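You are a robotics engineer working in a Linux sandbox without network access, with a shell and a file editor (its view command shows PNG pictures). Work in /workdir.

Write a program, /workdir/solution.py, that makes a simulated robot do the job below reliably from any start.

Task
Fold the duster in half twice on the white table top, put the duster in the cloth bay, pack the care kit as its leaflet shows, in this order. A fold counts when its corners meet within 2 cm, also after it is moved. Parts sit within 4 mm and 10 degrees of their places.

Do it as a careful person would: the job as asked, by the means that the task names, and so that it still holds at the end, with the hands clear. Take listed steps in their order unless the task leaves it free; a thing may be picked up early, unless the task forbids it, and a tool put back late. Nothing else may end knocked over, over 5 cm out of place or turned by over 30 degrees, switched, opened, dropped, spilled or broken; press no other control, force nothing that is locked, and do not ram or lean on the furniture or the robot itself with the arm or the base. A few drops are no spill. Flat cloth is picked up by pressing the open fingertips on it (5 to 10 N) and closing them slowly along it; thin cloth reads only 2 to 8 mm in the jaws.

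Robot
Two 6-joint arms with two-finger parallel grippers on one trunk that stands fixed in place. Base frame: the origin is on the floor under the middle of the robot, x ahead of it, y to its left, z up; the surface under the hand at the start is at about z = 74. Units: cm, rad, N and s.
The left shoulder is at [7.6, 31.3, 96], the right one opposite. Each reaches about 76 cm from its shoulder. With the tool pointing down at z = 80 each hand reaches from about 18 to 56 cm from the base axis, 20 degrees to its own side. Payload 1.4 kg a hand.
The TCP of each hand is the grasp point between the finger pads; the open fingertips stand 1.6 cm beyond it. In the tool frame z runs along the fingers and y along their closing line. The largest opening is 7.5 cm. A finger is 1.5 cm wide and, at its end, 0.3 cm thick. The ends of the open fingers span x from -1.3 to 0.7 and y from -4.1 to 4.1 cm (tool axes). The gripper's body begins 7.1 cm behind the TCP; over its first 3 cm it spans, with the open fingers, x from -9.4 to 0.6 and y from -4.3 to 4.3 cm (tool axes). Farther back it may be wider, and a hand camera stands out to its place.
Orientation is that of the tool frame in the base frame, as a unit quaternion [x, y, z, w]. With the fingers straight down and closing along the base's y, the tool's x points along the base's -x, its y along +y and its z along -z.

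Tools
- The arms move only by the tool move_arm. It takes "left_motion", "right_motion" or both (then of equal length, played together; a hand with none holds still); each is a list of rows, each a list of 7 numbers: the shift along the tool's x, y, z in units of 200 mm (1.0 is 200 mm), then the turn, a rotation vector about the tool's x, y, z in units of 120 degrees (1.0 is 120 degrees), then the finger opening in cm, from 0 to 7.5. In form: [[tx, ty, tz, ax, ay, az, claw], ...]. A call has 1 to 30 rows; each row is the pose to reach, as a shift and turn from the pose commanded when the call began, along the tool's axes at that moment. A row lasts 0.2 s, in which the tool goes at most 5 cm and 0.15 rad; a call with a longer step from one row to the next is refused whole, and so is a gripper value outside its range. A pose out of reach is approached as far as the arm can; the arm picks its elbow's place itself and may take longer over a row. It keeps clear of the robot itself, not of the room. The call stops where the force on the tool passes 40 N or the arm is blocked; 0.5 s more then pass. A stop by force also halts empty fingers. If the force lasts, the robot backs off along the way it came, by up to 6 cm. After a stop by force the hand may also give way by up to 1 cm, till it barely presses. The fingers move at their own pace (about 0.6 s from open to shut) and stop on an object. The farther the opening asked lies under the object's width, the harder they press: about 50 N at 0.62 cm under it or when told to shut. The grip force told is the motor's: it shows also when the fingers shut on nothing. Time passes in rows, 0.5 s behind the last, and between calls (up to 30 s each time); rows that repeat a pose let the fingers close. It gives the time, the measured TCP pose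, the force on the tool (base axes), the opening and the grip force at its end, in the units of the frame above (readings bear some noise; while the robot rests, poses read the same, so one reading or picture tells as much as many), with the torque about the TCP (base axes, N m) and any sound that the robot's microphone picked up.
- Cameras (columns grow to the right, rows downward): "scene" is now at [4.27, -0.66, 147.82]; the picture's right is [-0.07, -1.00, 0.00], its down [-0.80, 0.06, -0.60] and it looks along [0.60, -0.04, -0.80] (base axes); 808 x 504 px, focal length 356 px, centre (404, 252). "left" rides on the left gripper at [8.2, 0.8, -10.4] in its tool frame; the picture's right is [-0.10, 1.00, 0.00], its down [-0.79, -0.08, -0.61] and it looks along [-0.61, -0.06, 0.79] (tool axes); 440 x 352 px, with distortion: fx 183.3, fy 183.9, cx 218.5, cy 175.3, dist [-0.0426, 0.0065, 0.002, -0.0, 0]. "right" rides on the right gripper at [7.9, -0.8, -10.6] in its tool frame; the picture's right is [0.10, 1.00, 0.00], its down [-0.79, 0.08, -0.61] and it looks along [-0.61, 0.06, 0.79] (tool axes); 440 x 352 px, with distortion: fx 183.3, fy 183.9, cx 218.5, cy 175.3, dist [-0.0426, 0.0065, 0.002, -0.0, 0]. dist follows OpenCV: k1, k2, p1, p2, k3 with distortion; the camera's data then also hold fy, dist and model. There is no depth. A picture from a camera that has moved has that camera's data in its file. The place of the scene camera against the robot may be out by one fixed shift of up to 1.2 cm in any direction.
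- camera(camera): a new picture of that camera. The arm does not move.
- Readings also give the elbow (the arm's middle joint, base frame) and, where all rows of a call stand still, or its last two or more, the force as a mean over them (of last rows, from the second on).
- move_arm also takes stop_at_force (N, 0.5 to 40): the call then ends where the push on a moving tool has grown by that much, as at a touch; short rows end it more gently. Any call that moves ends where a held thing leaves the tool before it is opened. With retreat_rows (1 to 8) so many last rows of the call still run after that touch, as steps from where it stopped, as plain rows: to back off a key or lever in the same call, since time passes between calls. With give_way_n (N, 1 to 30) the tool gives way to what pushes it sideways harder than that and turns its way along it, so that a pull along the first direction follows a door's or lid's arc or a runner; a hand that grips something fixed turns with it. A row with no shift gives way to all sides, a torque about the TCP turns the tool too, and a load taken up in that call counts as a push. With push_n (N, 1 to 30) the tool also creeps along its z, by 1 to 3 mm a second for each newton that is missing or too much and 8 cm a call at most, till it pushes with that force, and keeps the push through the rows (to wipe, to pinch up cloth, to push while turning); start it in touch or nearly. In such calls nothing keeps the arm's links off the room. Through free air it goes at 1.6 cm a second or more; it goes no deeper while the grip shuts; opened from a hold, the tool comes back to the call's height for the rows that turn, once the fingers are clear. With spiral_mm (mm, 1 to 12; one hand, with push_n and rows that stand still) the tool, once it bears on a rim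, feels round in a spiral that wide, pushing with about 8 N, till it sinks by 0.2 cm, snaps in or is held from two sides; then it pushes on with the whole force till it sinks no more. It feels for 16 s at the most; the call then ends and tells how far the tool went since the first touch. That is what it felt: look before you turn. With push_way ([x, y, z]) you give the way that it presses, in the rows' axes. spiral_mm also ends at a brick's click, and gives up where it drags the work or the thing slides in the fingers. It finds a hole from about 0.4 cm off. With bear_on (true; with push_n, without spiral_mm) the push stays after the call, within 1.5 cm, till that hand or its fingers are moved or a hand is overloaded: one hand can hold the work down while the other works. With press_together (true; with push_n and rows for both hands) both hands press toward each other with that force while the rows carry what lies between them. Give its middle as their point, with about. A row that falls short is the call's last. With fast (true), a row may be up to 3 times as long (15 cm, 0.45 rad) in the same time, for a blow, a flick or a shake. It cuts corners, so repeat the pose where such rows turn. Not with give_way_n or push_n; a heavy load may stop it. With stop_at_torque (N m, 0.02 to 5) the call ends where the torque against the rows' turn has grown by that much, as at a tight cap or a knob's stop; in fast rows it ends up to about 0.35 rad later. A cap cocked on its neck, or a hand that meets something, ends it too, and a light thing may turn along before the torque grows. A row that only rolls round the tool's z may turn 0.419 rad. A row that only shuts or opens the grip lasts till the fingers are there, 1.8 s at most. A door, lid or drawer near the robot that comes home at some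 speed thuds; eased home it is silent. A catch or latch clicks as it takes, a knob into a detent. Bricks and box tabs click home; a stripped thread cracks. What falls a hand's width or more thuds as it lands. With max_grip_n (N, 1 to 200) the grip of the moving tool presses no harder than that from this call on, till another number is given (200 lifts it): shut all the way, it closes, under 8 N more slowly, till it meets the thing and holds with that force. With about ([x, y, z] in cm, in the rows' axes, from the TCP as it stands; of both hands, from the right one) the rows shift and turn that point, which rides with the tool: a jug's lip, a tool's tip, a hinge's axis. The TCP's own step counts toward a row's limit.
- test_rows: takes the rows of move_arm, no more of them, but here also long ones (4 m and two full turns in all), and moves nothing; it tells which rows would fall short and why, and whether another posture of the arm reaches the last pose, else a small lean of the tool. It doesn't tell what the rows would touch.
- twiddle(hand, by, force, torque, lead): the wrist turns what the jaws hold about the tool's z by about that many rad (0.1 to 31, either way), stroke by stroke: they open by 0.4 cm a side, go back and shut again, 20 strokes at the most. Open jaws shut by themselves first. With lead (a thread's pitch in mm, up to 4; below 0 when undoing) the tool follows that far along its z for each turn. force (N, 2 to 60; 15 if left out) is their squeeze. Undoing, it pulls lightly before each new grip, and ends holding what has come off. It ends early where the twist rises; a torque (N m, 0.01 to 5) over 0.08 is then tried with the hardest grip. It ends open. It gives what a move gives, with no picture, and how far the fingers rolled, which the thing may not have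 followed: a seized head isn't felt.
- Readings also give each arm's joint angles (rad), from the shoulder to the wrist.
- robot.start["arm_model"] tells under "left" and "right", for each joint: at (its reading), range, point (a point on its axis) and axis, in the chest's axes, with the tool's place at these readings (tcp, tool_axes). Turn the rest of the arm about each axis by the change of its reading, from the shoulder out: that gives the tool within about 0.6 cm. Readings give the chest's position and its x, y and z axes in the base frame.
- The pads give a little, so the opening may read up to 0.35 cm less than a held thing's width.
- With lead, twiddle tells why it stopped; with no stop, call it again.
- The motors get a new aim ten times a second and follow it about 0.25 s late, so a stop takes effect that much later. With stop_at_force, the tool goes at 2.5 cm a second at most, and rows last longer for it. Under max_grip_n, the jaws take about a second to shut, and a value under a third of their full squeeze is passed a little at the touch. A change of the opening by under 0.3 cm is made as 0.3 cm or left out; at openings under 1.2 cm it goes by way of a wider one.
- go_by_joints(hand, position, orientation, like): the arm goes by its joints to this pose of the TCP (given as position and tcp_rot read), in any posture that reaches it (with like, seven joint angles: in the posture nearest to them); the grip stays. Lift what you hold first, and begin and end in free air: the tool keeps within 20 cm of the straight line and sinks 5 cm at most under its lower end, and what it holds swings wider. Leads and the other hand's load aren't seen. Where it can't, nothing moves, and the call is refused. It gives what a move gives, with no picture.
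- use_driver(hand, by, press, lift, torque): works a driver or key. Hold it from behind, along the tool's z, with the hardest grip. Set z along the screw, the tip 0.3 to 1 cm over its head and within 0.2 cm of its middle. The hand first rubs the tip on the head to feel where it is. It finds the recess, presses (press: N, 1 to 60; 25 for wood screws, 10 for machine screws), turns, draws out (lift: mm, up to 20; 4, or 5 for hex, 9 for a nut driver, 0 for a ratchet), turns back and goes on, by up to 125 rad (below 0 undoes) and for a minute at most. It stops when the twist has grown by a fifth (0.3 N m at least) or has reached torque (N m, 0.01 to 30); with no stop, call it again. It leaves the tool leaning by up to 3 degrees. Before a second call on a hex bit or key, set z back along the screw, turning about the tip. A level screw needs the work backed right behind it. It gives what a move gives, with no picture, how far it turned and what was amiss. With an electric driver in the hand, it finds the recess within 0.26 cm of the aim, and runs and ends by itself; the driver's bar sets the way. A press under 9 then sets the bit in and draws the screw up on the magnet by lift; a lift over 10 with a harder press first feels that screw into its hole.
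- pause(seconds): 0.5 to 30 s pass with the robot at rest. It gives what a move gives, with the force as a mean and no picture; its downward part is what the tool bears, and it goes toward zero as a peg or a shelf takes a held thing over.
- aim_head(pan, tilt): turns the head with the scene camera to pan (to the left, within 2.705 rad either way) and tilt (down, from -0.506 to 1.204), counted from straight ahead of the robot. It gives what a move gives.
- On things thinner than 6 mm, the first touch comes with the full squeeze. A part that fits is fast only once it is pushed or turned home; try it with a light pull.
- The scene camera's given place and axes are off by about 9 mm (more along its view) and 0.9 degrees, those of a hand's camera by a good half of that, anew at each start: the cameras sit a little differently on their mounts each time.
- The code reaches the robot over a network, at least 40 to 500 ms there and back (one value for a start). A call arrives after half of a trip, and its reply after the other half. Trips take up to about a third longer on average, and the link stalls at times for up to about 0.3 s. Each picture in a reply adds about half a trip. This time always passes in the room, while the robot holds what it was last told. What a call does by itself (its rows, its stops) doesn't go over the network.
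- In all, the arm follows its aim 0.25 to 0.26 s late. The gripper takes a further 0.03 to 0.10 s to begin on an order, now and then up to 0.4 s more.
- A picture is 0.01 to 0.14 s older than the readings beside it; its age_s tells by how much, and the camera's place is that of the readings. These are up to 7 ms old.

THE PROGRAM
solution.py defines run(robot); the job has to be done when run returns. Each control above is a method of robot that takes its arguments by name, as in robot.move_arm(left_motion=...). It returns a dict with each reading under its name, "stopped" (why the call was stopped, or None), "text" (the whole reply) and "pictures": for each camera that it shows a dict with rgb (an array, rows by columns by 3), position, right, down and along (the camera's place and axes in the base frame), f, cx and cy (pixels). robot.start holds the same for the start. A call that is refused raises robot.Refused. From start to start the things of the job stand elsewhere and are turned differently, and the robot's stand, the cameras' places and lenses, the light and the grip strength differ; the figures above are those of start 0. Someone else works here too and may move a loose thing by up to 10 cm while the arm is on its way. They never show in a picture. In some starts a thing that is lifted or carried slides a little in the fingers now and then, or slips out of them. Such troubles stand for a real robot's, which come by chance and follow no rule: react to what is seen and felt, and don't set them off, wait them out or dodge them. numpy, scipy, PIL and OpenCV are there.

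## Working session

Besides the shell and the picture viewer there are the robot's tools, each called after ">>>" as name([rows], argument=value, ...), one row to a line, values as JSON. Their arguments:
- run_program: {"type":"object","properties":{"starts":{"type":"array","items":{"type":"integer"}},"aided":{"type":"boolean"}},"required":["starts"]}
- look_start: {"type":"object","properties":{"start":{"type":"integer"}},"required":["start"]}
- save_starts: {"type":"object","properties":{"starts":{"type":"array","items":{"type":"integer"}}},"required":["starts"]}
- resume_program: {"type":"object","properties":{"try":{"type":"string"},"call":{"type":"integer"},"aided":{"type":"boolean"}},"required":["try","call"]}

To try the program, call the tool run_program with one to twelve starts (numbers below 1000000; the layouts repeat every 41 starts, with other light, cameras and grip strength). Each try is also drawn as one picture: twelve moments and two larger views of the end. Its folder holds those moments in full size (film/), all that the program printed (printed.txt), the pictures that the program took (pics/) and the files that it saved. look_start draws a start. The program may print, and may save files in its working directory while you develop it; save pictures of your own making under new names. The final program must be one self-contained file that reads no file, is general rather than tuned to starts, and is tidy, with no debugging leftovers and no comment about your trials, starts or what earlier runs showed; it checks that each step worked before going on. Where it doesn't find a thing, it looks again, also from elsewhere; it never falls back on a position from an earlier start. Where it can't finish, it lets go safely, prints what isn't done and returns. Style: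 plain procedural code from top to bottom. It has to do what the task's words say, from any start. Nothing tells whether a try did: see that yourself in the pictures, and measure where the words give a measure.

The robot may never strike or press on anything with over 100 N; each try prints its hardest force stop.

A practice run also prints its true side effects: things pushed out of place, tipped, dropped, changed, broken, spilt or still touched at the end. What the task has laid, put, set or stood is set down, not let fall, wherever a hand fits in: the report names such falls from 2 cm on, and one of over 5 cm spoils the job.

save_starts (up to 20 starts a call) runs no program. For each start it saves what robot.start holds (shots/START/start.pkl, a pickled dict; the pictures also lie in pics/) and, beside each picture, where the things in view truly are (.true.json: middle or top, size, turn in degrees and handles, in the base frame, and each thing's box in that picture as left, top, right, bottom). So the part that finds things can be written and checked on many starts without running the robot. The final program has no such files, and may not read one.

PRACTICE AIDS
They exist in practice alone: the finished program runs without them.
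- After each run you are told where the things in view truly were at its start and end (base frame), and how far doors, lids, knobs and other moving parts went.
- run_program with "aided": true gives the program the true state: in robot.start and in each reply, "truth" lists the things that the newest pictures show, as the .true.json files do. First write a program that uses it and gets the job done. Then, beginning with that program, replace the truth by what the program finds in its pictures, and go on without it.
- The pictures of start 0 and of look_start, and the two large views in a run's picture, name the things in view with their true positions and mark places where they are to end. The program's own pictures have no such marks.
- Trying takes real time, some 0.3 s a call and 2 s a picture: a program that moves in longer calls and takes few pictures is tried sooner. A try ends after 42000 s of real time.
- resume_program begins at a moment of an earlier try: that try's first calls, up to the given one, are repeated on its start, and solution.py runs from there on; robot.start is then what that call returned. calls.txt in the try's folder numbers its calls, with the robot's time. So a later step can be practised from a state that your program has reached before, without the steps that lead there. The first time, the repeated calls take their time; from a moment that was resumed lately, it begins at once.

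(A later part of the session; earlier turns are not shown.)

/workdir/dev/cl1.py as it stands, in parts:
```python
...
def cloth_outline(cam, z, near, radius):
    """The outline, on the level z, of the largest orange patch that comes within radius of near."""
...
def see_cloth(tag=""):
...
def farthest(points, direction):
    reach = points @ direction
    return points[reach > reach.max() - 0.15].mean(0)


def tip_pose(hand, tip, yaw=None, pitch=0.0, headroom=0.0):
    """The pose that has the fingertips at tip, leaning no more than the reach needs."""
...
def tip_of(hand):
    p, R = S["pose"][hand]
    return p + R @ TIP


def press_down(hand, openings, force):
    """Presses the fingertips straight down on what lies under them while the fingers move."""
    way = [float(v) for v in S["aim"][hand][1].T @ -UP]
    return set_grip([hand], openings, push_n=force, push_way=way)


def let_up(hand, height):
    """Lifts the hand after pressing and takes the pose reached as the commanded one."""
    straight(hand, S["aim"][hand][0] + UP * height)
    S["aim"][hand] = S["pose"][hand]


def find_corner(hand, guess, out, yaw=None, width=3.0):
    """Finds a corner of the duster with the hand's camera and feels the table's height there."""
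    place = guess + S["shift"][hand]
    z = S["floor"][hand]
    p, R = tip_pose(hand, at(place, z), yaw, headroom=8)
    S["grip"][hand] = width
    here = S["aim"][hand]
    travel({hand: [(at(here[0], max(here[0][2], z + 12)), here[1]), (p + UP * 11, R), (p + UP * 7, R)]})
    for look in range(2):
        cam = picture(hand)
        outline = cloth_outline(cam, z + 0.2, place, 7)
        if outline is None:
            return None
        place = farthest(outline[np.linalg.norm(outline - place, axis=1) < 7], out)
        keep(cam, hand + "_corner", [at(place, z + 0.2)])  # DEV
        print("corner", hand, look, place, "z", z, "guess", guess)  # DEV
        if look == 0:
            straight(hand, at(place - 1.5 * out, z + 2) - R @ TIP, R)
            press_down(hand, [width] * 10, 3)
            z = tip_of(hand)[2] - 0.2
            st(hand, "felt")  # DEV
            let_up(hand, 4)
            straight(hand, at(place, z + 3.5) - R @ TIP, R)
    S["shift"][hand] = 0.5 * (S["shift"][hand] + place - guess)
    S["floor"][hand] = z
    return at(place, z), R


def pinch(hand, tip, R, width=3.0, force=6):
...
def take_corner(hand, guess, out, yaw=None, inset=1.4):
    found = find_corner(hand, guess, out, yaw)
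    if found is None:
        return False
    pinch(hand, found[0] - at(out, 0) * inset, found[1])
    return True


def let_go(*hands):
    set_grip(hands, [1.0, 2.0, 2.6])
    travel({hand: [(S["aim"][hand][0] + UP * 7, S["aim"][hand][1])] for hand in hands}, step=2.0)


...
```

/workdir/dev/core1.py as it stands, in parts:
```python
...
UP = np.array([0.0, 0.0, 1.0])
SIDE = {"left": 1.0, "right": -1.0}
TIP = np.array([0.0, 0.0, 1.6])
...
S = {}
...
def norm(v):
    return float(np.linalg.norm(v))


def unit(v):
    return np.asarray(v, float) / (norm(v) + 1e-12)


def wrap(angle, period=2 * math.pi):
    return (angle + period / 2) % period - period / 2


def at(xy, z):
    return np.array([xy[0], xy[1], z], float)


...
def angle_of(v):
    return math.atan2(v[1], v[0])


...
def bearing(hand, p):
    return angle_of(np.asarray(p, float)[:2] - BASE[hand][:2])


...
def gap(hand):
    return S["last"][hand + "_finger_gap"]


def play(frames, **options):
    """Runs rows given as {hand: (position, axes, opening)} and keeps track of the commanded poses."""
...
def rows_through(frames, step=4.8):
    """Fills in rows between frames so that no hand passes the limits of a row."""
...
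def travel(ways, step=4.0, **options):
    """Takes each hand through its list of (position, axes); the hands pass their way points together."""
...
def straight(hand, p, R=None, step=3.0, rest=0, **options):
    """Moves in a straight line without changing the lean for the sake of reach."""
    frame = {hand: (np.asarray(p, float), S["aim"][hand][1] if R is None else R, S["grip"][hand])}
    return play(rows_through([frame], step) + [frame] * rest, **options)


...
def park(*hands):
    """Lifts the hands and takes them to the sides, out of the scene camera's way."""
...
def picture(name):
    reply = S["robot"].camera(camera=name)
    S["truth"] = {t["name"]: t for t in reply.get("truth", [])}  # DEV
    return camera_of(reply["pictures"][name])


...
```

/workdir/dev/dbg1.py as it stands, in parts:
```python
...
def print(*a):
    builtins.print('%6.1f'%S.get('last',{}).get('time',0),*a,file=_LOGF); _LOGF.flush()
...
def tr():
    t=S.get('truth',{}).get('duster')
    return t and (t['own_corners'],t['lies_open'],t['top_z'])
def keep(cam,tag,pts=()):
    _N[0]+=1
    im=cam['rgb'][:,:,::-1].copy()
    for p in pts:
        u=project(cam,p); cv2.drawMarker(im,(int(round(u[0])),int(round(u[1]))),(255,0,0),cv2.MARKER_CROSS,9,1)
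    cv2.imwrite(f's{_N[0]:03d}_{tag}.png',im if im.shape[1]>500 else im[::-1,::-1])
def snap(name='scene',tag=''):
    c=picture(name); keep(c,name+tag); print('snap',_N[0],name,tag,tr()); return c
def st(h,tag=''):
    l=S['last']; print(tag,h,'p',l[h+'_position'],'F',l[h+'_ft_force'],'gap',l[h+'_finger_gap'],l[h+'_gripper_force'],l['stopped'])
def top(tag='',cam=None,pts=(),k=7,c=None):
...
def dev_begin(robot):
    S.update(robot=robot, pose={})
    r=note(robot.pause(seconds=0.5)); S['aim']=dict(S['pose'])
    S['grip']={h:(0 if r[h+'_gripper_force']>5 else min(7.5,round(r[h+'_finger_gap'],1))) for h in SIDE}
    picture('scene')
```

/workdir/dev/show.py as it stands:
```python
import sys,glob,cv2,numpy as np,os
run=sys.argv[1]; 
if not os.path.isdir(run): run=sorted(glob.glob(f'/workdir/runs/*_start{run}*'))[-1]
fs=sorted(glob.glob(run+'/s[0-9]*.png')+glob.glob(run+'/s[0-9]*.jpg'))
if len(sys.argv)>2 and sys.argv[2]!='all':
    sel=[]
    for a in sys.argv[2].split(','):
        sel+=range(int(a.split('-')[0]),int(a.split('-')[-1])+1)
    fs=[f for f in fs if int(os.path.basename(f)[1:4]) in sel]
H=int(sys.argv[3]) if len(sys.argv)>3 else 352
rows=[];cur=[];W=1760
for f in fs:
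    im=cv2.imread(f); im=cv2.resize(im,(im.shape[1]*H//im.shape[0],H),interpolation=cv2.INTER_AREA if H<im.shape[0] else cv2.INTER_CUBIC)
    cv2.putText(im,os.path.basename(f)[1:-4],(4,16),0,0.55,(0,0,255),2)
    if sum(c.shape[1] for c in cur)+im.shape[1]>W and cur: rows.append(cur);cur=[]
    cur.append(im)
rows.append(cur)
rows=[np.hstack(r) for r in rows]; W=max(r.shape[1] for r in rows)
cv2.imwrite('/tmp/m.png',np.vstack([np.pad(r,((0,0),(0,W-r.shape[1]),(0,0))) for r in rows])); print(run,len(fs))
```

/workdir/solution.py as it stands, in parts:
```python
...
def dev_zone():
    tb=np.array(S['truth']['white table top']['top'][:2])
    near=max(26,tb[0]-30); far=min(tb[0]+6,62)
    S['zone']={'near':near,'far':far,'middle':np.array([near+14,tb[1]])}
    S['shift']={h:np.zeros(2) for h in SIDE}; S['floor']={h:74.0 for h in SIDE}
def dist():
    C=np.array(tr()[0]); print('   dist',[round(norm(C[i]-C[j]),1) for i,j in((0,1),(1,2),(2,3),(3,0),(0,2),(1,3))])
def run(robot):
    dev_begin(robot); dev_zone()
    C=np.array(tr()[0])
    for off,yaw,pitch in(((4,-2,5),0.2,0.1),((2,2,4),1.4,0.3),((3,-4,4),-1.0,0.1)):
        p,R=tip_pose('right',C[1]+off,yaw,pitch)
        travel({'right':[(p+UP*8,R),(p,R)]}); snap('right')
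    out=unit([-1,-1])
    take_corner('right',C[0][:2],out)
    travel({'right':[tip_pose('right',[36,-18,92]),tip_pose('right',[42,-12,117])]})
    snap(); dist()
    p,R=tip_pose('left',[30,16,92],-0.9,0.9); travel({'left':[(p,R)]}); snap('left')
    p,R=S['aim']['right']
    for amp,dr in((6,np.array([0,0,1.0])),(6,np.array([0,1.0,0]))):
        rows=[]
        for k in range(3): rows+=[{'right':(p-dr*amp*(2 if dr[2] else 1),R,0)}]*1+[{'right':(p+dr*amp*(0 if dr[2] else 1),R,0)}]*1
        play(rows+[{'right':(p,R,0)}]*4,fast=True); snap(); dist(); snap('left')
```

View /tmp/m.png

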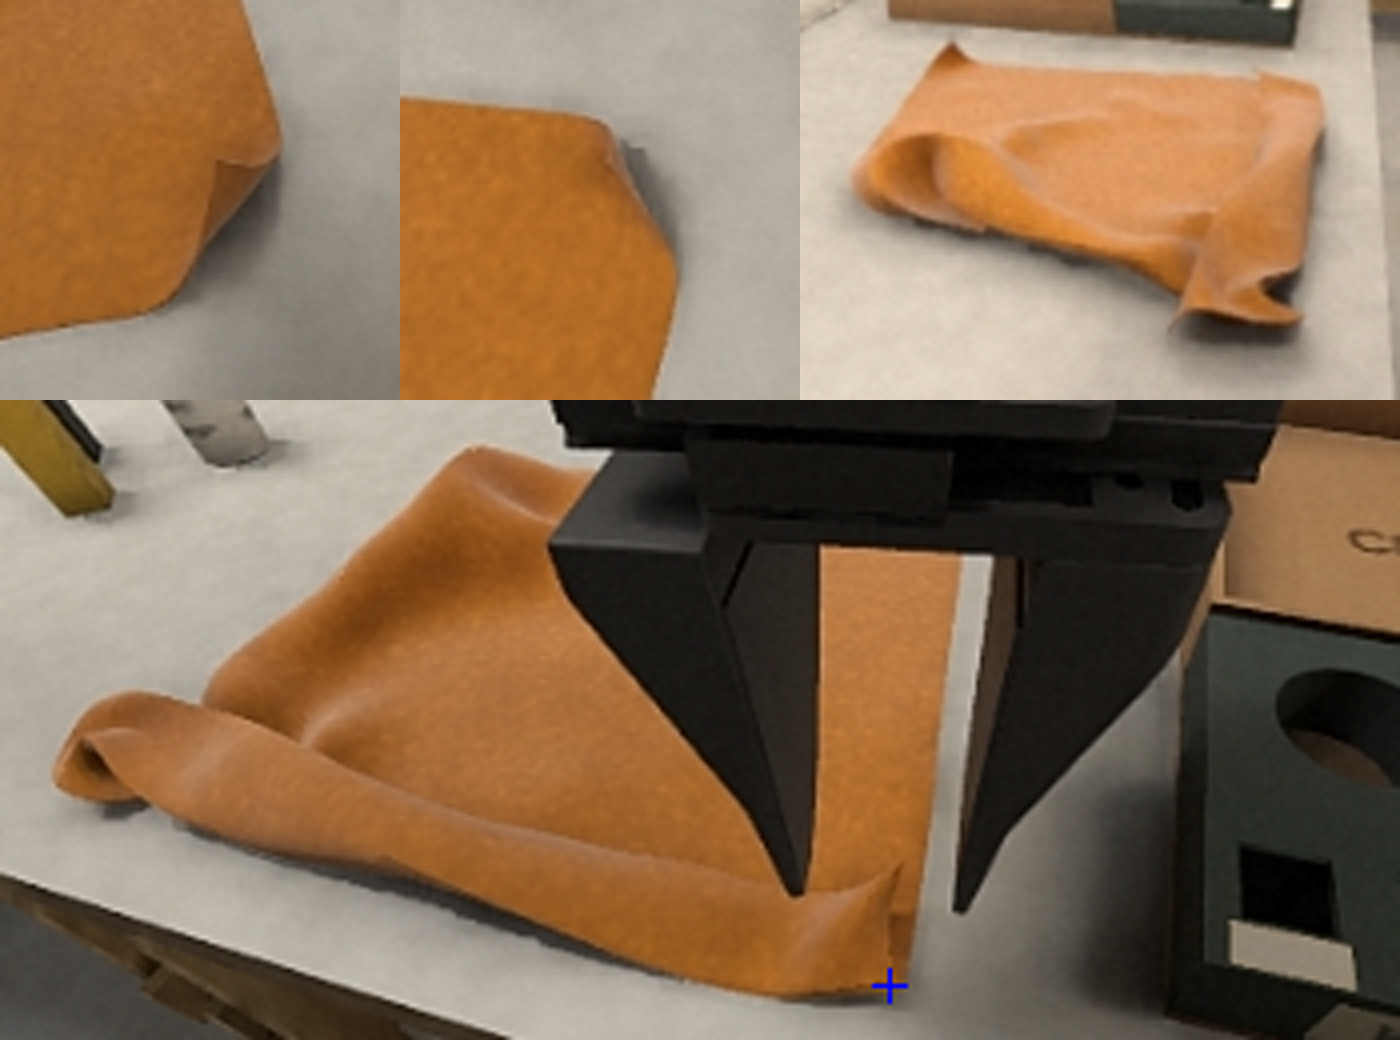

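```bash
cd /workdir/dev; python3 - <<'E'
s=open('e4.py').read()
s=s[:s.index('def run(robot)')]
open('dz.py','w').write(s)
E
cat > e4.py <<'E'
def run(robot):
    dev_begin(robot); dev_zone()
    C=np.array(tr()[0]); out=unit([1,-0.8])
    S['grip']['right']=0.5
    p,R=tip_pose('right',at(C[1][:2]-3*out,74.7),0.0,0,8)
    travel({'right':[(p+UP*12,R),(p+UP*4,R),(p,R)]})
    straight('right',p+at(out,0)*8,step=1.5); snap('right','brushed')
    straight('right',p+at(out,0)*5+UP*5); snap('right','up')
    robot.pause(seconds=4); snap('right','later')
    C=np.array(tr()[0])
    take_corner('right',C[1][:2],out)
    travel({'right':[tip_pose('right',[42,-18,92]),tip_pose('right',[42,-12,117])]})
    snap(); dist()
    p,R=tip_pose('left',[30,16,92],-0.9,0.9); travel({'left':[(p,R)]}); snap('left')
    p,R=S['aim']['right']
    for amp,dr in((6,np.array([0,0,1.0])),(6,np.array([0,1.0,0]))):
        rows=[]
        for k in range(3): rows+=[{'right':(p-dr*amp*(2 if dr[2] else 1),R,0)}]*1+[{'right':(p+dr*amp*(0 if dr[2] else 1),R,0)}]*1
        play(rows+[{'right':(p,R,0)}]*4,fast=True); snap(); dist(); snap('left')
E
cat core1.py dbg1.py cl1.py dz.py e4.py > ../solution.py
```

```text
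(no output)
```

>>> resume_program(try="010_start5", call=72, aided=true)

```text
start 5: the program ran to its end; ended at 167 s after 30 calls; force stops 0; side effects: ck cloth is still touched; picture: runs/012_start5/film.png
truly, at the start (base frame, cm): duster middle [45.0, -14.4, 76.0], its own corners [[39.8, -17.1, 74.1], [48.6, -24.8, 74.1], [41.0, -18.5, 78.3], [42.2, -1.1, 74.1]], 21% lying open; white table top top [56.0, -12.0, 74.0], turned -90.0 degrees; cloth bay top [49.5, -44.5, 74.4], turned -90.0 degrees; worktop oil bottle middle [34.1, 28.6, 79.6], turned 174.0 degrees; green beeswax tin middle [67.2, 16.9, 76.3], turned 47.0 degrees; touch up pot middle [44.4, 13.7, 76.9], turned -108.0 degrees; cork block middle [65.6, 33.7, 77.7], turned 153.0 degrees; brown filler stick middle [40.1, 34.7, 77.0], turned 42.0 degrees; white filler stick middle [31.9, 22.8, 77.0], turned -10.0 degrees; black filler stick middle [41.8, 21.8, 77.0], turned 137.0 degrees; yellow filler stick middle [38.3, 16.8, 77.0], turned 135.0 degrees; folded shorts middle [41.0, 68.8, 76.4], turned -89.0 degrees; folded shorts middle [40.4, 67.9, 74.8], turned -91.0 degrees; care kit caddy middle [43.1, -44.5, 75.7], turned -90.0 degrees
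truly, at the end (base frame, cm): duster middle [40.1, -13.3, 98.3], its own corners [[46.4, -20.1, 95.5], [42.1, -11.6, 116.0], [41.2, -18.0, 89.8], [33.9, -9.2, 80.1]], 18% lying open; white table top top [56.0, -12.0, 74.0], turned -90.0 degrees; cloth bay top [49.5, -44.5, 74.4], turned -90.0 degrees; worktop oil bottle middle [34.1, 28.6, 79.6], turned 174.0 degrees; green beeswax tin middle [67.2, 16.9, 76.3], turned 47.0 degrees; touch up pot middle [44.4, 13.7, 76.9], turned -108.0 degrees; cork block middle [65.6, 33.7, 77.7], turned 153.0 degrees; brown filler stick middle [40.1, 34.7, 77.0], turned 42.0 degrees; white filler stick middle [31.9, 22.8, 77.0], turned -10.0 degrees; black filler stick middle [41.8, 21.8, 77.0], turned 137.0 degrees; yellow filler stick middle [38.3, 16.8, 77.0], turned 135.0 degrees
```

```bash
cd /workdir; cut -c1-220 runs/012_start5/log.txt; python3 dev/show.py runs/012_start5 1,2,3,5,7,9,11 352
```

```text
 128.6 snap 1 right brushed ([[27.5, -26.5, 75.8], [48.6, -22.9, 76.5], [36.4, -3.9, 74.1], [27.9, 0.5, 74.3]], 0.66, 77.7)
 130.1 snap 2 right up ([[27.5, -26.5, 75.8], [48.7, -23.0, 76.4], [36.4, -3.9, 74.1], [27.9, 0.5, 74.3]], 0.66, 77.7)
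 130.1 snap 3 right later ([[27.5, -26.5, 75.8], [48.7, -23.0, 76.4], [36.4, -3.9, 74.1], [27.9, 0.5, 74.3]], 0.66, 77.7)
 137.2 corner right 0 [ 49.33 -22.31] z 74.0 guess [ 48.7 -23. ]
 141.4 felt right p [48.4, -21.63, 75.74] F [0.0, -0.2, 3.5] gap 3.02 0.1 None
 143.5 corner right 1 [ 48.58 -23.04] z 73.9400640026881 guess [ 48.7 -23. ]
 150.0 pinch right p [47.89, -22.01, 75.69] F [0.6, -0.2, 6.7] gap 0.14 54.5 None
 150.0    asked [ 47.48 -22.17  73.94] got [ 47.91 -22.    74.09]
 151.1 up right p [47.36, -22.07, 77.14] F [1.8, -0.4, 0.0] gap 0.13 54.0 None
 154.2 snap 6 scene  ([[44.0, -20.4, 94.8], [42.3, -11.9, 115.9], [42.8, -18.6, 89.6], [36.6, -7.4, 79.4]], 0.18, 116.9)
 154.2    dist [22.8, 27.1, 16.4, 21.5, 5.6, 37.2]
 158.6 snap 7 left  ([[45.7, -17.7, 94.8], [42.4, -11.9, 116.0], [44.6, -17.7, 89.5], [36.4, -8.7, 79.3]], 0.17, 116.9)
 162.3 snap 8 scene  ([[45.8, -17.8, 95.3], [42.1, -11.9, 116.5], [44.5, -17.5, 89.8], [36.4, -8.7, 80.0]], 0.17, 117.4)
 162.3    dist [22.3, 27.4, 15.5, 20.1, 5.7, 37.1]
 162.3 snap 9 left  ([[45.7, -17.2, 95.2], [42.1, -11.8, 116.5], [43.7, -16.7, 89.7], [36.6, -8.4, 80.0]], 0.16, 117.4)
 165.9 snap 10 scene  ([[45.5, -14.5, 94.6], [42.1, -11.6, 116.0], [43.2, -13.3, 89.0], [39.5, -9.4, 79.5]], 0.15, 117.1)
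 165.9    dist [21.9, 27.1, 10.9, 17.0, 6.2, 36.7]
 165.9 snap 11 left  ([[44.5, -19.8, 94.8], [42.1, -11.6, 116.0], [42.1, -15.0, 89.2], [35.9, -7.5, 79.8]], 0.19, 117.1)
runs/012_start5 7
```

View /tmp/m.png

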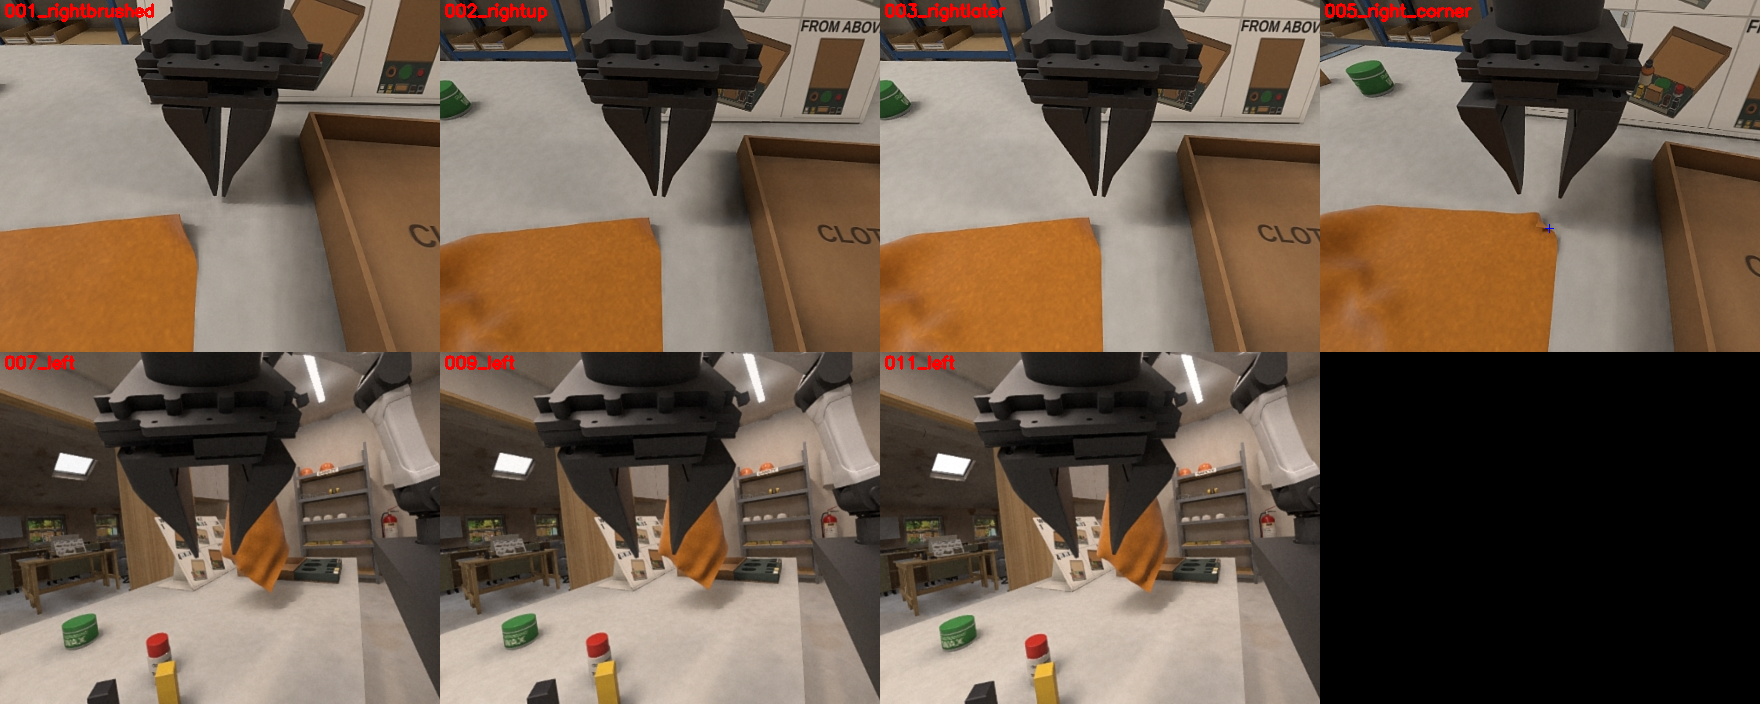

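```bash
cd /workdir/dev; tail -2 ../runs/012_start5/calls.txt; cat > e4.py <<'E'
def run(robot):
    dev_begin(robot)
    S['zone']={'near':26,'far':62,'middle':np.array([40,-12])}
    S['shift']={h:np.zeros(2) for h in SIDE}; S['floor']={h:74.0 for h in SIDE}
    park('left')
    travel({'right':[tip_pose('right',[50,-2,112]),tip_pose('right',[47,-6,102]),tip_pose('right',[38,-17,84]),tip_pose('right',[30,-27,76],0.3),tip_pose('right',[29,-28,74.8],0.3)]},step=3)
    snap('right','laid'); let_go('right'); snap('right','free'); park('right'); top('free'); dist()
E
cat core1.py dbg1.py cl1.py dz.py e4.py > ../solution.py
```

```text
101 166.1 s camera
102 166.5 s camera
```

>>> resume_program(try="012_start5", call=102, aided=true)

```text
start 5: the program ran to its end; ended at 186 s after 10 calls; force stops 0; side effects: none; picture: runs/013_start5/film.png
truly, at the start (base frame, cm): duster middle [45.0, -14.4, 76.0], its own corners [[39.8, -17.1, 74.1], [48.6, -24.8, 74.1], [41.0, -18.5, 78.3], [42.2, -1.1, 74.1]], 21% lying open; white table top top [56.0, -12.0, 74.0], turned -90.0 degrees; cloth bay top [49.5, -44.5, 74.4], turned -90.0 degrees; worktop oil bottle middle [34.1, 28.6, 79.6], turned 174.0 degrees; green beeswax tin middle [67.2, 16.9, 76.3], turned 47.0 degrees; touch up pot middle [44.4, 13.7, 76.9], turned -108.0 degrees; cork block middle [65.6, 33.7, 77.7], turned 153.0 degrees; brown filler stick middle [40.1, 34.7, 77.0], turned 42.0 degrees; white filler stick middle [31.9, 22.8, 77.0], turned -10.0 degrees; black filler stick middle [41.8, 21.8, 77.0], turned 137.0 degrees; yellow filler stick middle [38.3, 16.8, 77.0], turned 135.0 degrees; folded shorts middle [41.0, 68.8, 76.4], turned -89.0 degrees; folded shorts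 middle [40.4, 67.9, 74.8], turned -91.0 degrees; care kit caddy middle [43.1, -44.5, 75.7], turned -90.0 degrees
truly, at the end (base frame, cm): duster middle [35.8, -15.2, 74.9], its own corners [[42.3, -22.9, 74.1], [29.2, -30.2, 75.7], [47.1, -10.2, 74.1], [38.6, -2.4, 74.1]], 49% lying open; white table top top [56.0, -12.0, 74.0], turned -90.0 degrees; cloth bay top [49.5, -44.5, 74.4], turned -90.0 degrees; worktop oil bottle middle [34.1, 28.6, 79.6], turned 174.0 degrees; green beeswax tin middle [67.2, 16.9, 76.3], turned 47.0 degrees; touch up pot middle [44.4, 13.7, 76.9], turned -108.0 degrees; cork block middle [65.6, 33.7, 77.7], turned 153.0 degrees; brown filler stick middle [40.1, 34.7, 77.0], turned 42.0 degrees; white filler stick middle [31.9, 22.8, 77.0], turned -10.0 degrees; black filler stick middle [41.8, 21.8, 77.0], turned 137.0 degrees; yellow filler stick middle [38.3, 16.8, 77.0], turned 135.0 degrees; care kit caddy middle [43.1, -44.5, 75.7], turned -90.0 degrees; folded shorts middle [41.0, 68.8, 76.4], turned -89.0 degrees; folded shorts middle [40.4, 67.9, 74.8], turned -91.0 degrees
```

```bash
cd /workdir; cut -c1-220 runs/013_start5/log.txt; python3 dev/show.py runs/013_start5 all 440
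```

```text
 177.8 snap 1 right laid ([[42.3, -22.9, 74.1], [29.1, -30.3, 75.5], [47.0, -10.2, 74.1], [38.6, -2.4, 74.1]], 0.48, 77.4)
 181.4 snap 2 right free ([[42.3, -22.9, 74.1], [29.2, -30.2, 75.7], [47.1, -10.2, 74.1], [38.6, -2.4, 74.1]], 0.49, 77.3)
 185.1 top 3 free ([[42.3, -22.9, 74.1], [29.2, -30.2, 75.7], [47.1, -10.2, 74.1], [38.6, -2.4, 74.1]], 0.49, 77.3)
 185.1    dist [15.1, 26.9, 11.5, 20.8, 13.6, 29.4]
runs/013_start5 3
```

View /tmp/m.png

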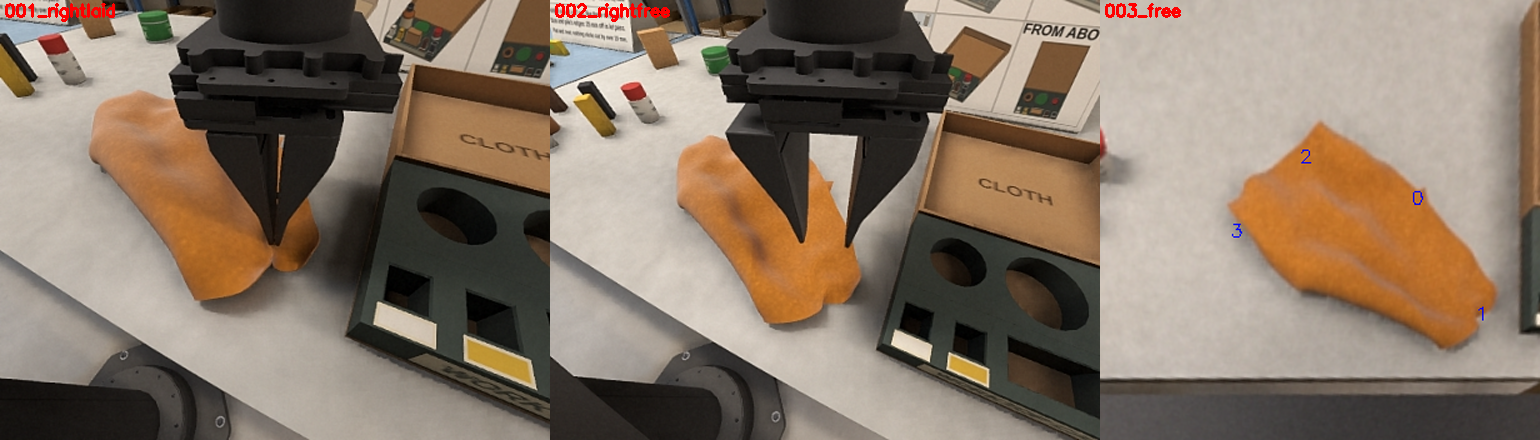

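```bash
cd /workdir/dev; python3 - <<'E'
s=open('cl1.py').read()
a=s.index('def press_down'); 
s=s[:a]+'''def press_down(hand, openings, force):
    """Presses the fingertips straight down on what lies under them while the fingers move."""
    p, R = S["aim"][hand]
    rows = [{hand: (p - UP * 0.04 * (k + 1), R, opening)} for k, opening in enumerate(openings)]
    return play(rows, push_n=force, push_way=[float(v) for v in R.T @ -UP])


def let_up(hand, height):
    """Lifts the hand after pressing and takes the pose reached as the commanded one."""
    straight(hand, S["aim"][hand][0] + UP * height)
    S["aim"][hand] = S["pose"][hand]


def find_corner(hand, guess, out, yaw=None, width=3.0, feel=True):
    """Finds a corner of the duster with the hand's camera and feels the table's height there."""
    place = guess + S["shift"][hand]
    z = S["floor"][hand]
    p, R = tip_pose(hand, at(place, z), yaw, headroom=6)
    S["grip"][hand] = width
    here = S["aim"][hand]
    high = max(here[0][2], z + 12)
    travel({hand: [(at(here[0], high), here[1]), (p + UP * 10, R), (p + UP * 6, R)]})
    for look in range(2 if feel else 1):
        cam = picture(hand)
        outline = cloth_outline(cam, z + 0.2, place, 7)
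        if outline is None:
            return None
        place = farthest(outline[np.linalg.norm(outline - place, axis=1) < 7], out)
        print("corner", hand, look, place, "z", z, "guess", guess)  # DEV
        if look == 0 and feel:
            straight(hand, at(place + 3.0 * out, z + 2) - R @ TIP, R)
            press_down(hand, [width] * 10, 3)
            z = tip_of(hand)[2] - 0.1
            st(hand, "felt")  # DEV
            let_up(hand, 4)
            straight(hand, at(place, z + 4) - R @ TIP, R)
    keep(cam, hand + "_corner", [at(place, z + 0.2)])  # DEV
    S["shift"][hand] = 0.5 * (S["shift"][hand] + place - guess)
    S["floor"][hand] = z
    return at(place, z), R


def pinch(hand, tip, R, width=3.0, force=6):
    S["grip"][hand] = width
    play(rows_through([{hand: (tip + UP * up - R @ TIP, R, width)} for up in (4, 2, 0.6)], 3.0))
    closing = [float(v) for v in np.arange(width - 0.4, 0.5, -0.4)]
    if not press_down(hand, [width] * 5 + closing + [0.0] * 4, force):
        press_down(hand, [0.0] * 4, force)
    st(hand, "pinch")  # DEV
    print("   asked", tip, "got", tip_of(hand))  # DEV
    let_up(hand, 3.5)
    st(hand, "up")  # DEV
    return gap(hand) > 0.07


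def take_corner(hand, guess, out, yaw=None, inset=1.4):
    found = find_corner(hand, guess, out, yaw)
    for deeper in (0.0, 1.0, 2.0):
        if found is not None and pinch(hand, found[0] - at(out, 0) * (inset + deeper), found[1]):
            return True
    return False


def let_go(*hands):
    play([{hand: (S["aim"][hand][0] + UP * 0.05 * k, S["aim"][hand][1], opening) for hand in hands}
          for k, opening in enumerate([0.6, 1.2, 1.8, 2.4, 2.4], 1)])
    travel({hand: [(S["aim"][hand][0] + UP * 7, S["aim"][hand][1])] for hand in hands}, step=2.5)


def both_poses(x, y, z, span, pitch=0.0):
    return {hand: tip_pose(hand, [x, y + SIDE[hand] * span / 2, S["floor"][hand] + z], -0.4 * SIDE[hand], pitch)
            for hand in SIDE}


def both_through(stations, step=3.0):
    poses = [both_poses(*station) for station in stations]
    return travel({hand: [pose[hand] for pose in poses] for hand in SIDE}, step=step)


def stretch(x, y, z, span):
    """Draws the hands apart till the cloth between them is taut; gives their distance then."""
    both_through([(x, y, z, span)])
    while span < 44:
        span += 2.5
        both_through([(x, y, z, span)])
        apart = norm(tip_of("left") - tip_of("right"))
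        print("stretch", span, round(apart, 2), gap("left"), gap("right"))  # DEV
        if span - apart > 1.5:
            break
    return apart

'''
open('cl2.py','w').write(s)
E
cat > e5.py <<'E'
def run(robot):
    dev_begin(robot); park('left','right'); picture('scene'); dev_zone()
    zone=S['zone']; y=zone['middle'][1]; near=zone['near']
    o=see_cloth('start')
    for h in SIDE:
        tail=farthest(o,np.array([0,SIDE[h]])); nr=o[np.linalg.norm(o-tail,axis=1)<6]
        take_corner(h,tail,unit(tail-nr.mean(0)),inset=1.5 if h=='left' else 2.2)
    both_through([(near+10,y,12,22)])
    span=stretch(near+4,y,23,26); snap(); dist()
    both_through([(near+2,y,21,span),(near+8,y,16,span),(near+22,y,4,span),(near+27,y,1.5,span)])
    let_go('left','right'); park('left','right')
    o=see_cloth('triangle'); dist()
    out=np.array([-1.0,0]); g=farthest(o,out)
    first=True
    for name,rel,w,ins in (('diag',math.pi/2,3.5,1.0),('edge',math.pi/4,3.5,2.0),('across',0,3.0,1.4),('diag2',math.pi/2,4.5,2.5)):
        C=np.array(tr()[0]); 
        nr=o[np.linalg.norm(o-g,axis=1)<6]; out=unit(g-nr.mean(0))
        b=bearing('right',g); yaw=b+wrap(angle_of(out)+rel-b,math.pi)
        f=find_corner('right',g,out,yaw,w,feel=first); first=False
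        if f is None: break
        tip=f[0]-at(out,0)*ins
        print('TRIAL',name,'yaw',yaw,'out',out)
        pinch('right',tip,f[1],w)
        straight('right',tip+UP*7-at(out,0)*1-f[1]@TIP,f[1]); snap('right',name)
        straight('right',tip+UP*0.5+at(out,0)*1-f[1]@TIP,f[1]); let_go('right'); snap('right',name+'_free')
        g=f[0][:2]-S['shift']['right']+out
        o=cloth_outline(picture('right'),74.2,g,8)-S['shift']['right']; g=farthest(o[np.linalg.norm(o-g,axis=1)<6],out)
E
cat core1.py dbg1.py cl2.py dz.py e5.py > ../solution.py
```

```text
(no output)
```

>>> run_program(starts=[3,9,12,20,21], aided=true)

```text
start 3: the program ran to its end; ended at 154 s after 102 calls; force stops 0; side effects: none; picture: runs/014_start3/film.png
truly, at the start (base frame, cm): duster middle [41.4, -12.6, 76.3], its own corners [[35.3, -12.5, 74.1], [38.0, -22.5, 74.1], [36.0, -12.8, 78.3], [43.4, -1.0, 74.1]], 23% lying open; white table top top [51.0, -12.0, 74.0], turned -90.0 degrees; cloth bay top [44.5, -44.5, 74.4], turned -90.0 degrees; worktop oil bottle middle [43.5, 22.1, 79.6], turned 58.0 degrees; green beeswax tin middle [58.4, 14.6, 76.3], turned -46.0 degrees; touch up pot middle [21.3, 33.6, 76.9], turned 46.0 degrees; cork block middle [27.5, 25.6, 77.7], turned -114.0 degrees; brown filler stick middle [71.5, 26.5, 77.0], turned 82.0 degrees; white filler stick middle [46.7, 13.8, 77.0], turned -99.0 degrees; black filler stick middle [62.8, 26.2, 77.0], turned 148.0 degrees; yellow filler stick middle [29.0, 3.0, 77.0], turned -102.0 degrees; folded shorts middle [36.0, 68.8, 76.4], turned -89.0 degrees; folded shorts middle [35.4, 67.9, 74.8], turned -91.0 degrees; care kit caddy middle [38.1, -44.5, 75.7], turned -90.0 degrees
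truly, at the end (base frame, cm): duster middle [40.3, 6.2, 75.4], its own corners [[37.6, -0.7, 74.1], [24.1, 4.4, 74.2], [41.7, 14.5, 74.1], [47.4, 8.5, 74.2]], 38% lying open; white table top top [51.0, -12.0, 74.0], turned -90.0 degrees; cloth bay top [44.5, -44.2, 74.4], turned -89.0 degrees; worktop oil bottle middle [43.5, 22.1, 79.6], turned 58.0 degrees; green beeswax tin middle [58.4, 14.6, 76.3], turned -46.0 degrees; touch up pot middle [21.3, 33.6, 76.9], turned 46.0 degrees; cork block middle [27.5, 25.6, 77.7], turned -114.0 degrees; brown filler stick middle [71.5, 26.5, 77.0], turned 82.0 degrees; white filler stick middle [47.5, 13.5, 77.0], turned -73.0 degrees; black filler stick middle [62.8, 26.2, 77.0], turned 148.0 degrees; folded shorts middle [36.0, 68.8, 76.4], turned -89.0 degrees; folded shorts middle [35.4, 67.9, 74.8], turned -91.0 degrees

start 9: the program ran to its end; ended at 171 s after 100 calls; force stops 0; side effects: none; picture: runs/014_start9/film.png
truly, at the start (base frame, cm): duster middle [46.4, -18.3, 76.2], its own corners [[41.6, -18.1, 74.1], [44.7, -27.9, 74.1], [39.1, -16.8, 77.1], [54.7, -7.0, 74.1]], 21% lying open; white table top top [51.0, -17.0, 74.0], turned -90.0 degrees; cloth bay top [44.5, -49.5, 74.4], turned -90.0 degrees; worktop oil bottle middle [61.0, 15.2, 79.6], turned 125.0 degrees; green beeswax tin middle [61.8, 27.5, 76.3], turned -39.0 degrees; touch up pot middle [48.6, 19.8, 76.9], turned 40.0 degrees; cork block middle [43.2, 5.3, 77.7], turned 29.0 degrees; brown filler stick middle [38.8, 16.2, 77.0], turned -14.0 degrees; white filler stick middle [54.3, 7.5, 77.0], turned 112.0 degrees; black filler stick middle [33.5, 22.1, 77.0], turned -97.0 degrees; yellow filler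 stick middle [37.0, -0.3, 77.0], turned 32.0 degrees; folded shorts middle [36.0, 63.8, 76.4], turned -89.0 degrees; folded shorts middle [35.4, 62.9, 74.8], turned -91.0 degrees; care kit caddy middle [38.1, -49.5, 75.7], turned -90.0 degrees; level middle [56.5, 70.0, 75.8], turned -84.0 degrees
truly, at the end (base frame, cm): duster middle [40.5, -37.2, 76.1], its own corners [[23.5, -36.9, 75.6], [41.3, -39.3, 74.4], [40.6, -46.4, 74.5], [45.5, -26.6, 77.2]], 35% lying open; white table top top [51.0, -17.0, 74.0], turned -90.0 degrees; cloth bay top [44.5, -49.2, 74.4], turned -89.0 degrees; worktop oil bottle middle [61.0, 15.2, 79.6], turned 125.0 degrees; green beeswax tin middle [61.8, 27.5, 76.3], turned -39.0 degrees; touch up pot middle [48.6, 19.8, 76.9], turned 40.0 degrees; cork block middle [43.2, 5.7, 77.7], turned 27.0 degrees; brown filler stick middle [38.8, 16.2, 77.0], turned -14.0 degrees; white filler stick middle [54.3, 7.5, 77.0], turned 113.0 degrees; black filler stick middle [33.5, 22.1, 77.0], turned -97.0 degrees; yellow filler stick middle [37.0, -0.3, 77.0], turned 32.0 degrees; care kit caddy middle [38.1, -49.3, 75.7], turned -89.0 degrees; folded shorts middle [36.0, 63.8, 76.4], turned -89.0 degrees; folded shorts middle [35.4, 62.9, 74.8], turned -91.0 degrees

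start 12: the program ran to its end; ended at 184 s after 88 calls; force stops 0; side effects: none; picture: runs/014_start12/film.png
truly, at the start (base frame, cm): duster middle [42.4, -13.5, 76.0], its own corners [[37.6, -16.2, 74.3], [45.8, -22.8, 74.1], [36.9, -16.3, 74.4], [36.5, -2.3, 74.1]], 23% lying open; white table top top [51.0, -17.0, 74.0], turned -90.0 degrees; cloth bay top [44.5, -49.5, 74.4], turned -90.0 degrees; worktop oil bottle middle [61.1, 29.4, 79.6], turned -97.0 degrees; green beeswax tin middle [41.2, 16.0, 76.3], turned 34.0 degrees; touch up pot middle [28.5, 17.6, 76.9], turned 148.0 degrees; cork block middle [29.4, -2.3, 77.7], turned 172.0 degrees; brown filler stick middle [60.0, 19.8, 77.0], turned -166.0 degrees; white filler stick middle [21.5, 10.1, 77.0], turned -27.0 degrees; black filler stick middle [53.8, 19.3, 77.0], turned -145.0 degrees; yellow filler stick middle [27.7, 22.5, 77.0], turned 180.0 degrees; care kit caddy middle [38.1, -49.5, 75.7], turned -90.0 degrees; folded shorts middle [36.0, 63.8, 76.4], turned -89.0 degrees; folded shorts middle [35.4, 62.9, 74.8], turned -91.0 degrees; care kit leaflet middle [69.9, -46.5, 87.3], turned -94.0 degrees
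truly, at the end (base frame, cm): duster middle [48.1, -16.2, 74.5], its own corners [[33.5, -22.3, 74.6], [56.4, -28.0, 74.1], [40.0, -11.3, 74.2], [45.8, 2.8, 74.1]], 59% lying open; white table top top [51.0, -17.0, 74.0], turned -90.0 degrees; cloth bay top [44.5, -49.5, 74.4], turned -90.0 degrees; worktop oil bottle middle [61.1, 29.4, 79.6], turned -97.0 degrees; green beeswax tin middle [41.2, 16.0, 76.3], turned 34.0 degrees; touch up pot middle [28.5, 17.6, 76.9], turned 148.0 degrees; cork block middle [29.4, -2.3, 77.7], turned 172.0 degrees; brown filler stick middle [60.0, 19.8, 77.0], turned -166.0 degrees; white filler stick middle [21.5, 10.1, 77.0], turned -27.0 degrees; black filler stick middle [53.8, 19.3, 77.0], turned -145.0 degrees; yellow filler stick middle [27.7, 22.5, 77.0], turned 180.0 degrees; care kit caddy middle [38.1, -49.5, 75.7], turned -90.0 degrees; folded shorts middle [36.0, 63.8, 76.4], turned -89.0 degrees; folded shorts middle [35.4, 62.9, 74.8], turned -91.0 degrees; care kit leaflet middle [69.9, -46.5, 87.3], turned -94.0 degrees

start 20: the program ran to its end; ended at 164 s after 100 calls; force stops 0; side effects: none; picture: runs/014_start20/film.png
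truly, at the start (base frame, cm): duster middle [54.4, 8.0, 75.7], its own corners [[49.6, 7.6, 74.1], [52.5, -3.2, 74.1], [48.2, 7.0, 77.4], [60.6, 20.1, 74.1]], 21% lying open; white table top top [61.0, 3.0, 74.0], turned -90.0 degrees; cloth bay top [54.5, -29.5, 74.4], turned -90.0 degrees; worktop oil bottle middle [39.0, 12.4, 79.6], turned -104.0 degrees; green beeswax tin middle [64.7, 41.0, 76.3], turned 85.0 degrees; touch up pot middle [39.3, 54.3, 76.9], turned -44.0 degrees; cork block middle [63.7, 49.3, 77.7], turned -102.0 degrees; brown filler stick middle [52.5, 30.5, 77.0], turned 113.0 degrees; white filler stick middle [40.4, 30.2, 77.0], turned 128.0 degrees; black filler stick middle [50.9, 41.7, 77.0], turned 24.0 degrees; yellow filler stick middle [57.5, 37.1, 77.0], turned -99.0 degrees; care kit caddy middle [48.1, -29.5, 75.7], turned -90.0 degrees
truly, at the end (base frame, cm): duster middle [41.3, 9.7, 75.6], its own corners [[35.6, 9.3, 74.1], [40.8, -0.5, 74.1], [40.3, 21.6, 74.1], [45.8, 22.2, 74.9]], 37% lying open; white table top top [61.0, 3.0, 74.0], turned -90.0 degrees; cloth bay top [54.5, -29.1, 74.4], turned -89.0 degrees; worktop oil bottle middle [35.5, 4.1, 76.2], turned -34.0 degrees; green beeswax tin middle [64.7, 41.0, 76.3], turned 85.0 degrees; touch up pot middle [39.3, 54.3, 76.9], turned -44.0 degrees; cork block middle [63.7, 49.3, 77.7], turned -102.0 degrees; brown filler stick middle [52.5, 30.5, 77.0], turned 113.0 degrees; white filler stick middle [40.4, 30.2, 77.0], turned 128.0 degrees; black filler stick middle [50.9, 41.7, 77.0], turned 24.0 degrees; yellow filler stick middle [57.5, 37.1, 77.0], turned -99.0 degrees; care kit caddy middle [48.2, -29.2, 75.7], turned -89.0 degrees

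start 21: the program ran to its end; ended at 216 s after 101 calls; force stops 0; side effects: none; picture: runs/014_start21/film.png
truly, at the start (base frame, cm): duster middle [49.1, -17.2, 76.3], its own corners [[45.2, -20.5, 74.1], [53.9, -25.7, 74.1], [45.2, -21.4, 78.3], [41.5, -6.6, 74.1]], 22% lying open; white table top top [56.0, -17.0, 74.0], turned -90.0 degrees; cloth bay top [49.5, -49.5, 74.4], turned -90.0 degrees; worktop oil bottle middle [71.4, 22.9, 79.6], turned 135.0 degrees; green beeswax tin middle [40.9, 23.1, 76.3], turned 171.0 degrees; touch up pot middle [25.3, 14.3, 76.9], turned -159.0 degrees; cork block middle [42.9, 14.0, 77.7], turned 141.0 degrees; brown filler stick middle [51.7, -2.6, 77.0], turned 117.0 degrees; white filler stick middle [28.0, 3.3, 77.0], turned -165.0 degrees; black filler stick middle [53.1, 10.6, 77.0], turned 133.0 degrees; yellow filler stick middle [47.5, 21.4, 77.0], turned -62.0 degrees; folded shorts middle [41.0, 63.8, 76.4], turned -89.0 degrees; folded shorts middle [40.4, 62.9, 74.8], turned -91.0 degrees; care kit caddy middle [43.1, -49.5, 75.7], turned -90.0 degrees
truly, at the end (base frame, cm): duster middle [38.3, -33.8, 76.0], its own corners [[27.6, -42.8, 77.1], [53.3, -41.2, 74.9], [42.8, -37.1, 74.1], [28.2, -19.6, 74.1]], 47% lying open; white table top top [56.0, -17.0, 74.0], turned -90.0 degrees; cloth bay top [49.5, -49.3, 74.4], turned -90.0 degrees; worktop oil bottle middle [71.4, 22.9, 79.6], turned 135.0 degrees; green beeswax tin middle [40.9, 23.1, 76.3], turned 171.0 degrees; touch up pot middle [25.3, 14.3, 76.9], turned -159.0 degrees; cork block middle [42.9, 14.0, 77.7], turned 141.0 degrees; brown filler stick middle [51.7, -2.6, 77.0], turned 117.0 degrees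; white filler stick middle [28.0, 3.3, 77.0], turned -165.0 degrees; black filler stick middle [53.1, 10.6, 77.0], turned 133.0 degrees; yellow filler stick middle [47.5, 21.4, 77.0], turned -62.0 degrees; care kit caddy middle [43.2, -49.3, 75.7], turned -90.0 degrees; folded shorts middle [41.0, 63.8, 76.4], turned -89.0 degrees; folded shorts middle [40.4, 62.9, 74.8], turned -91.0 degrees
```

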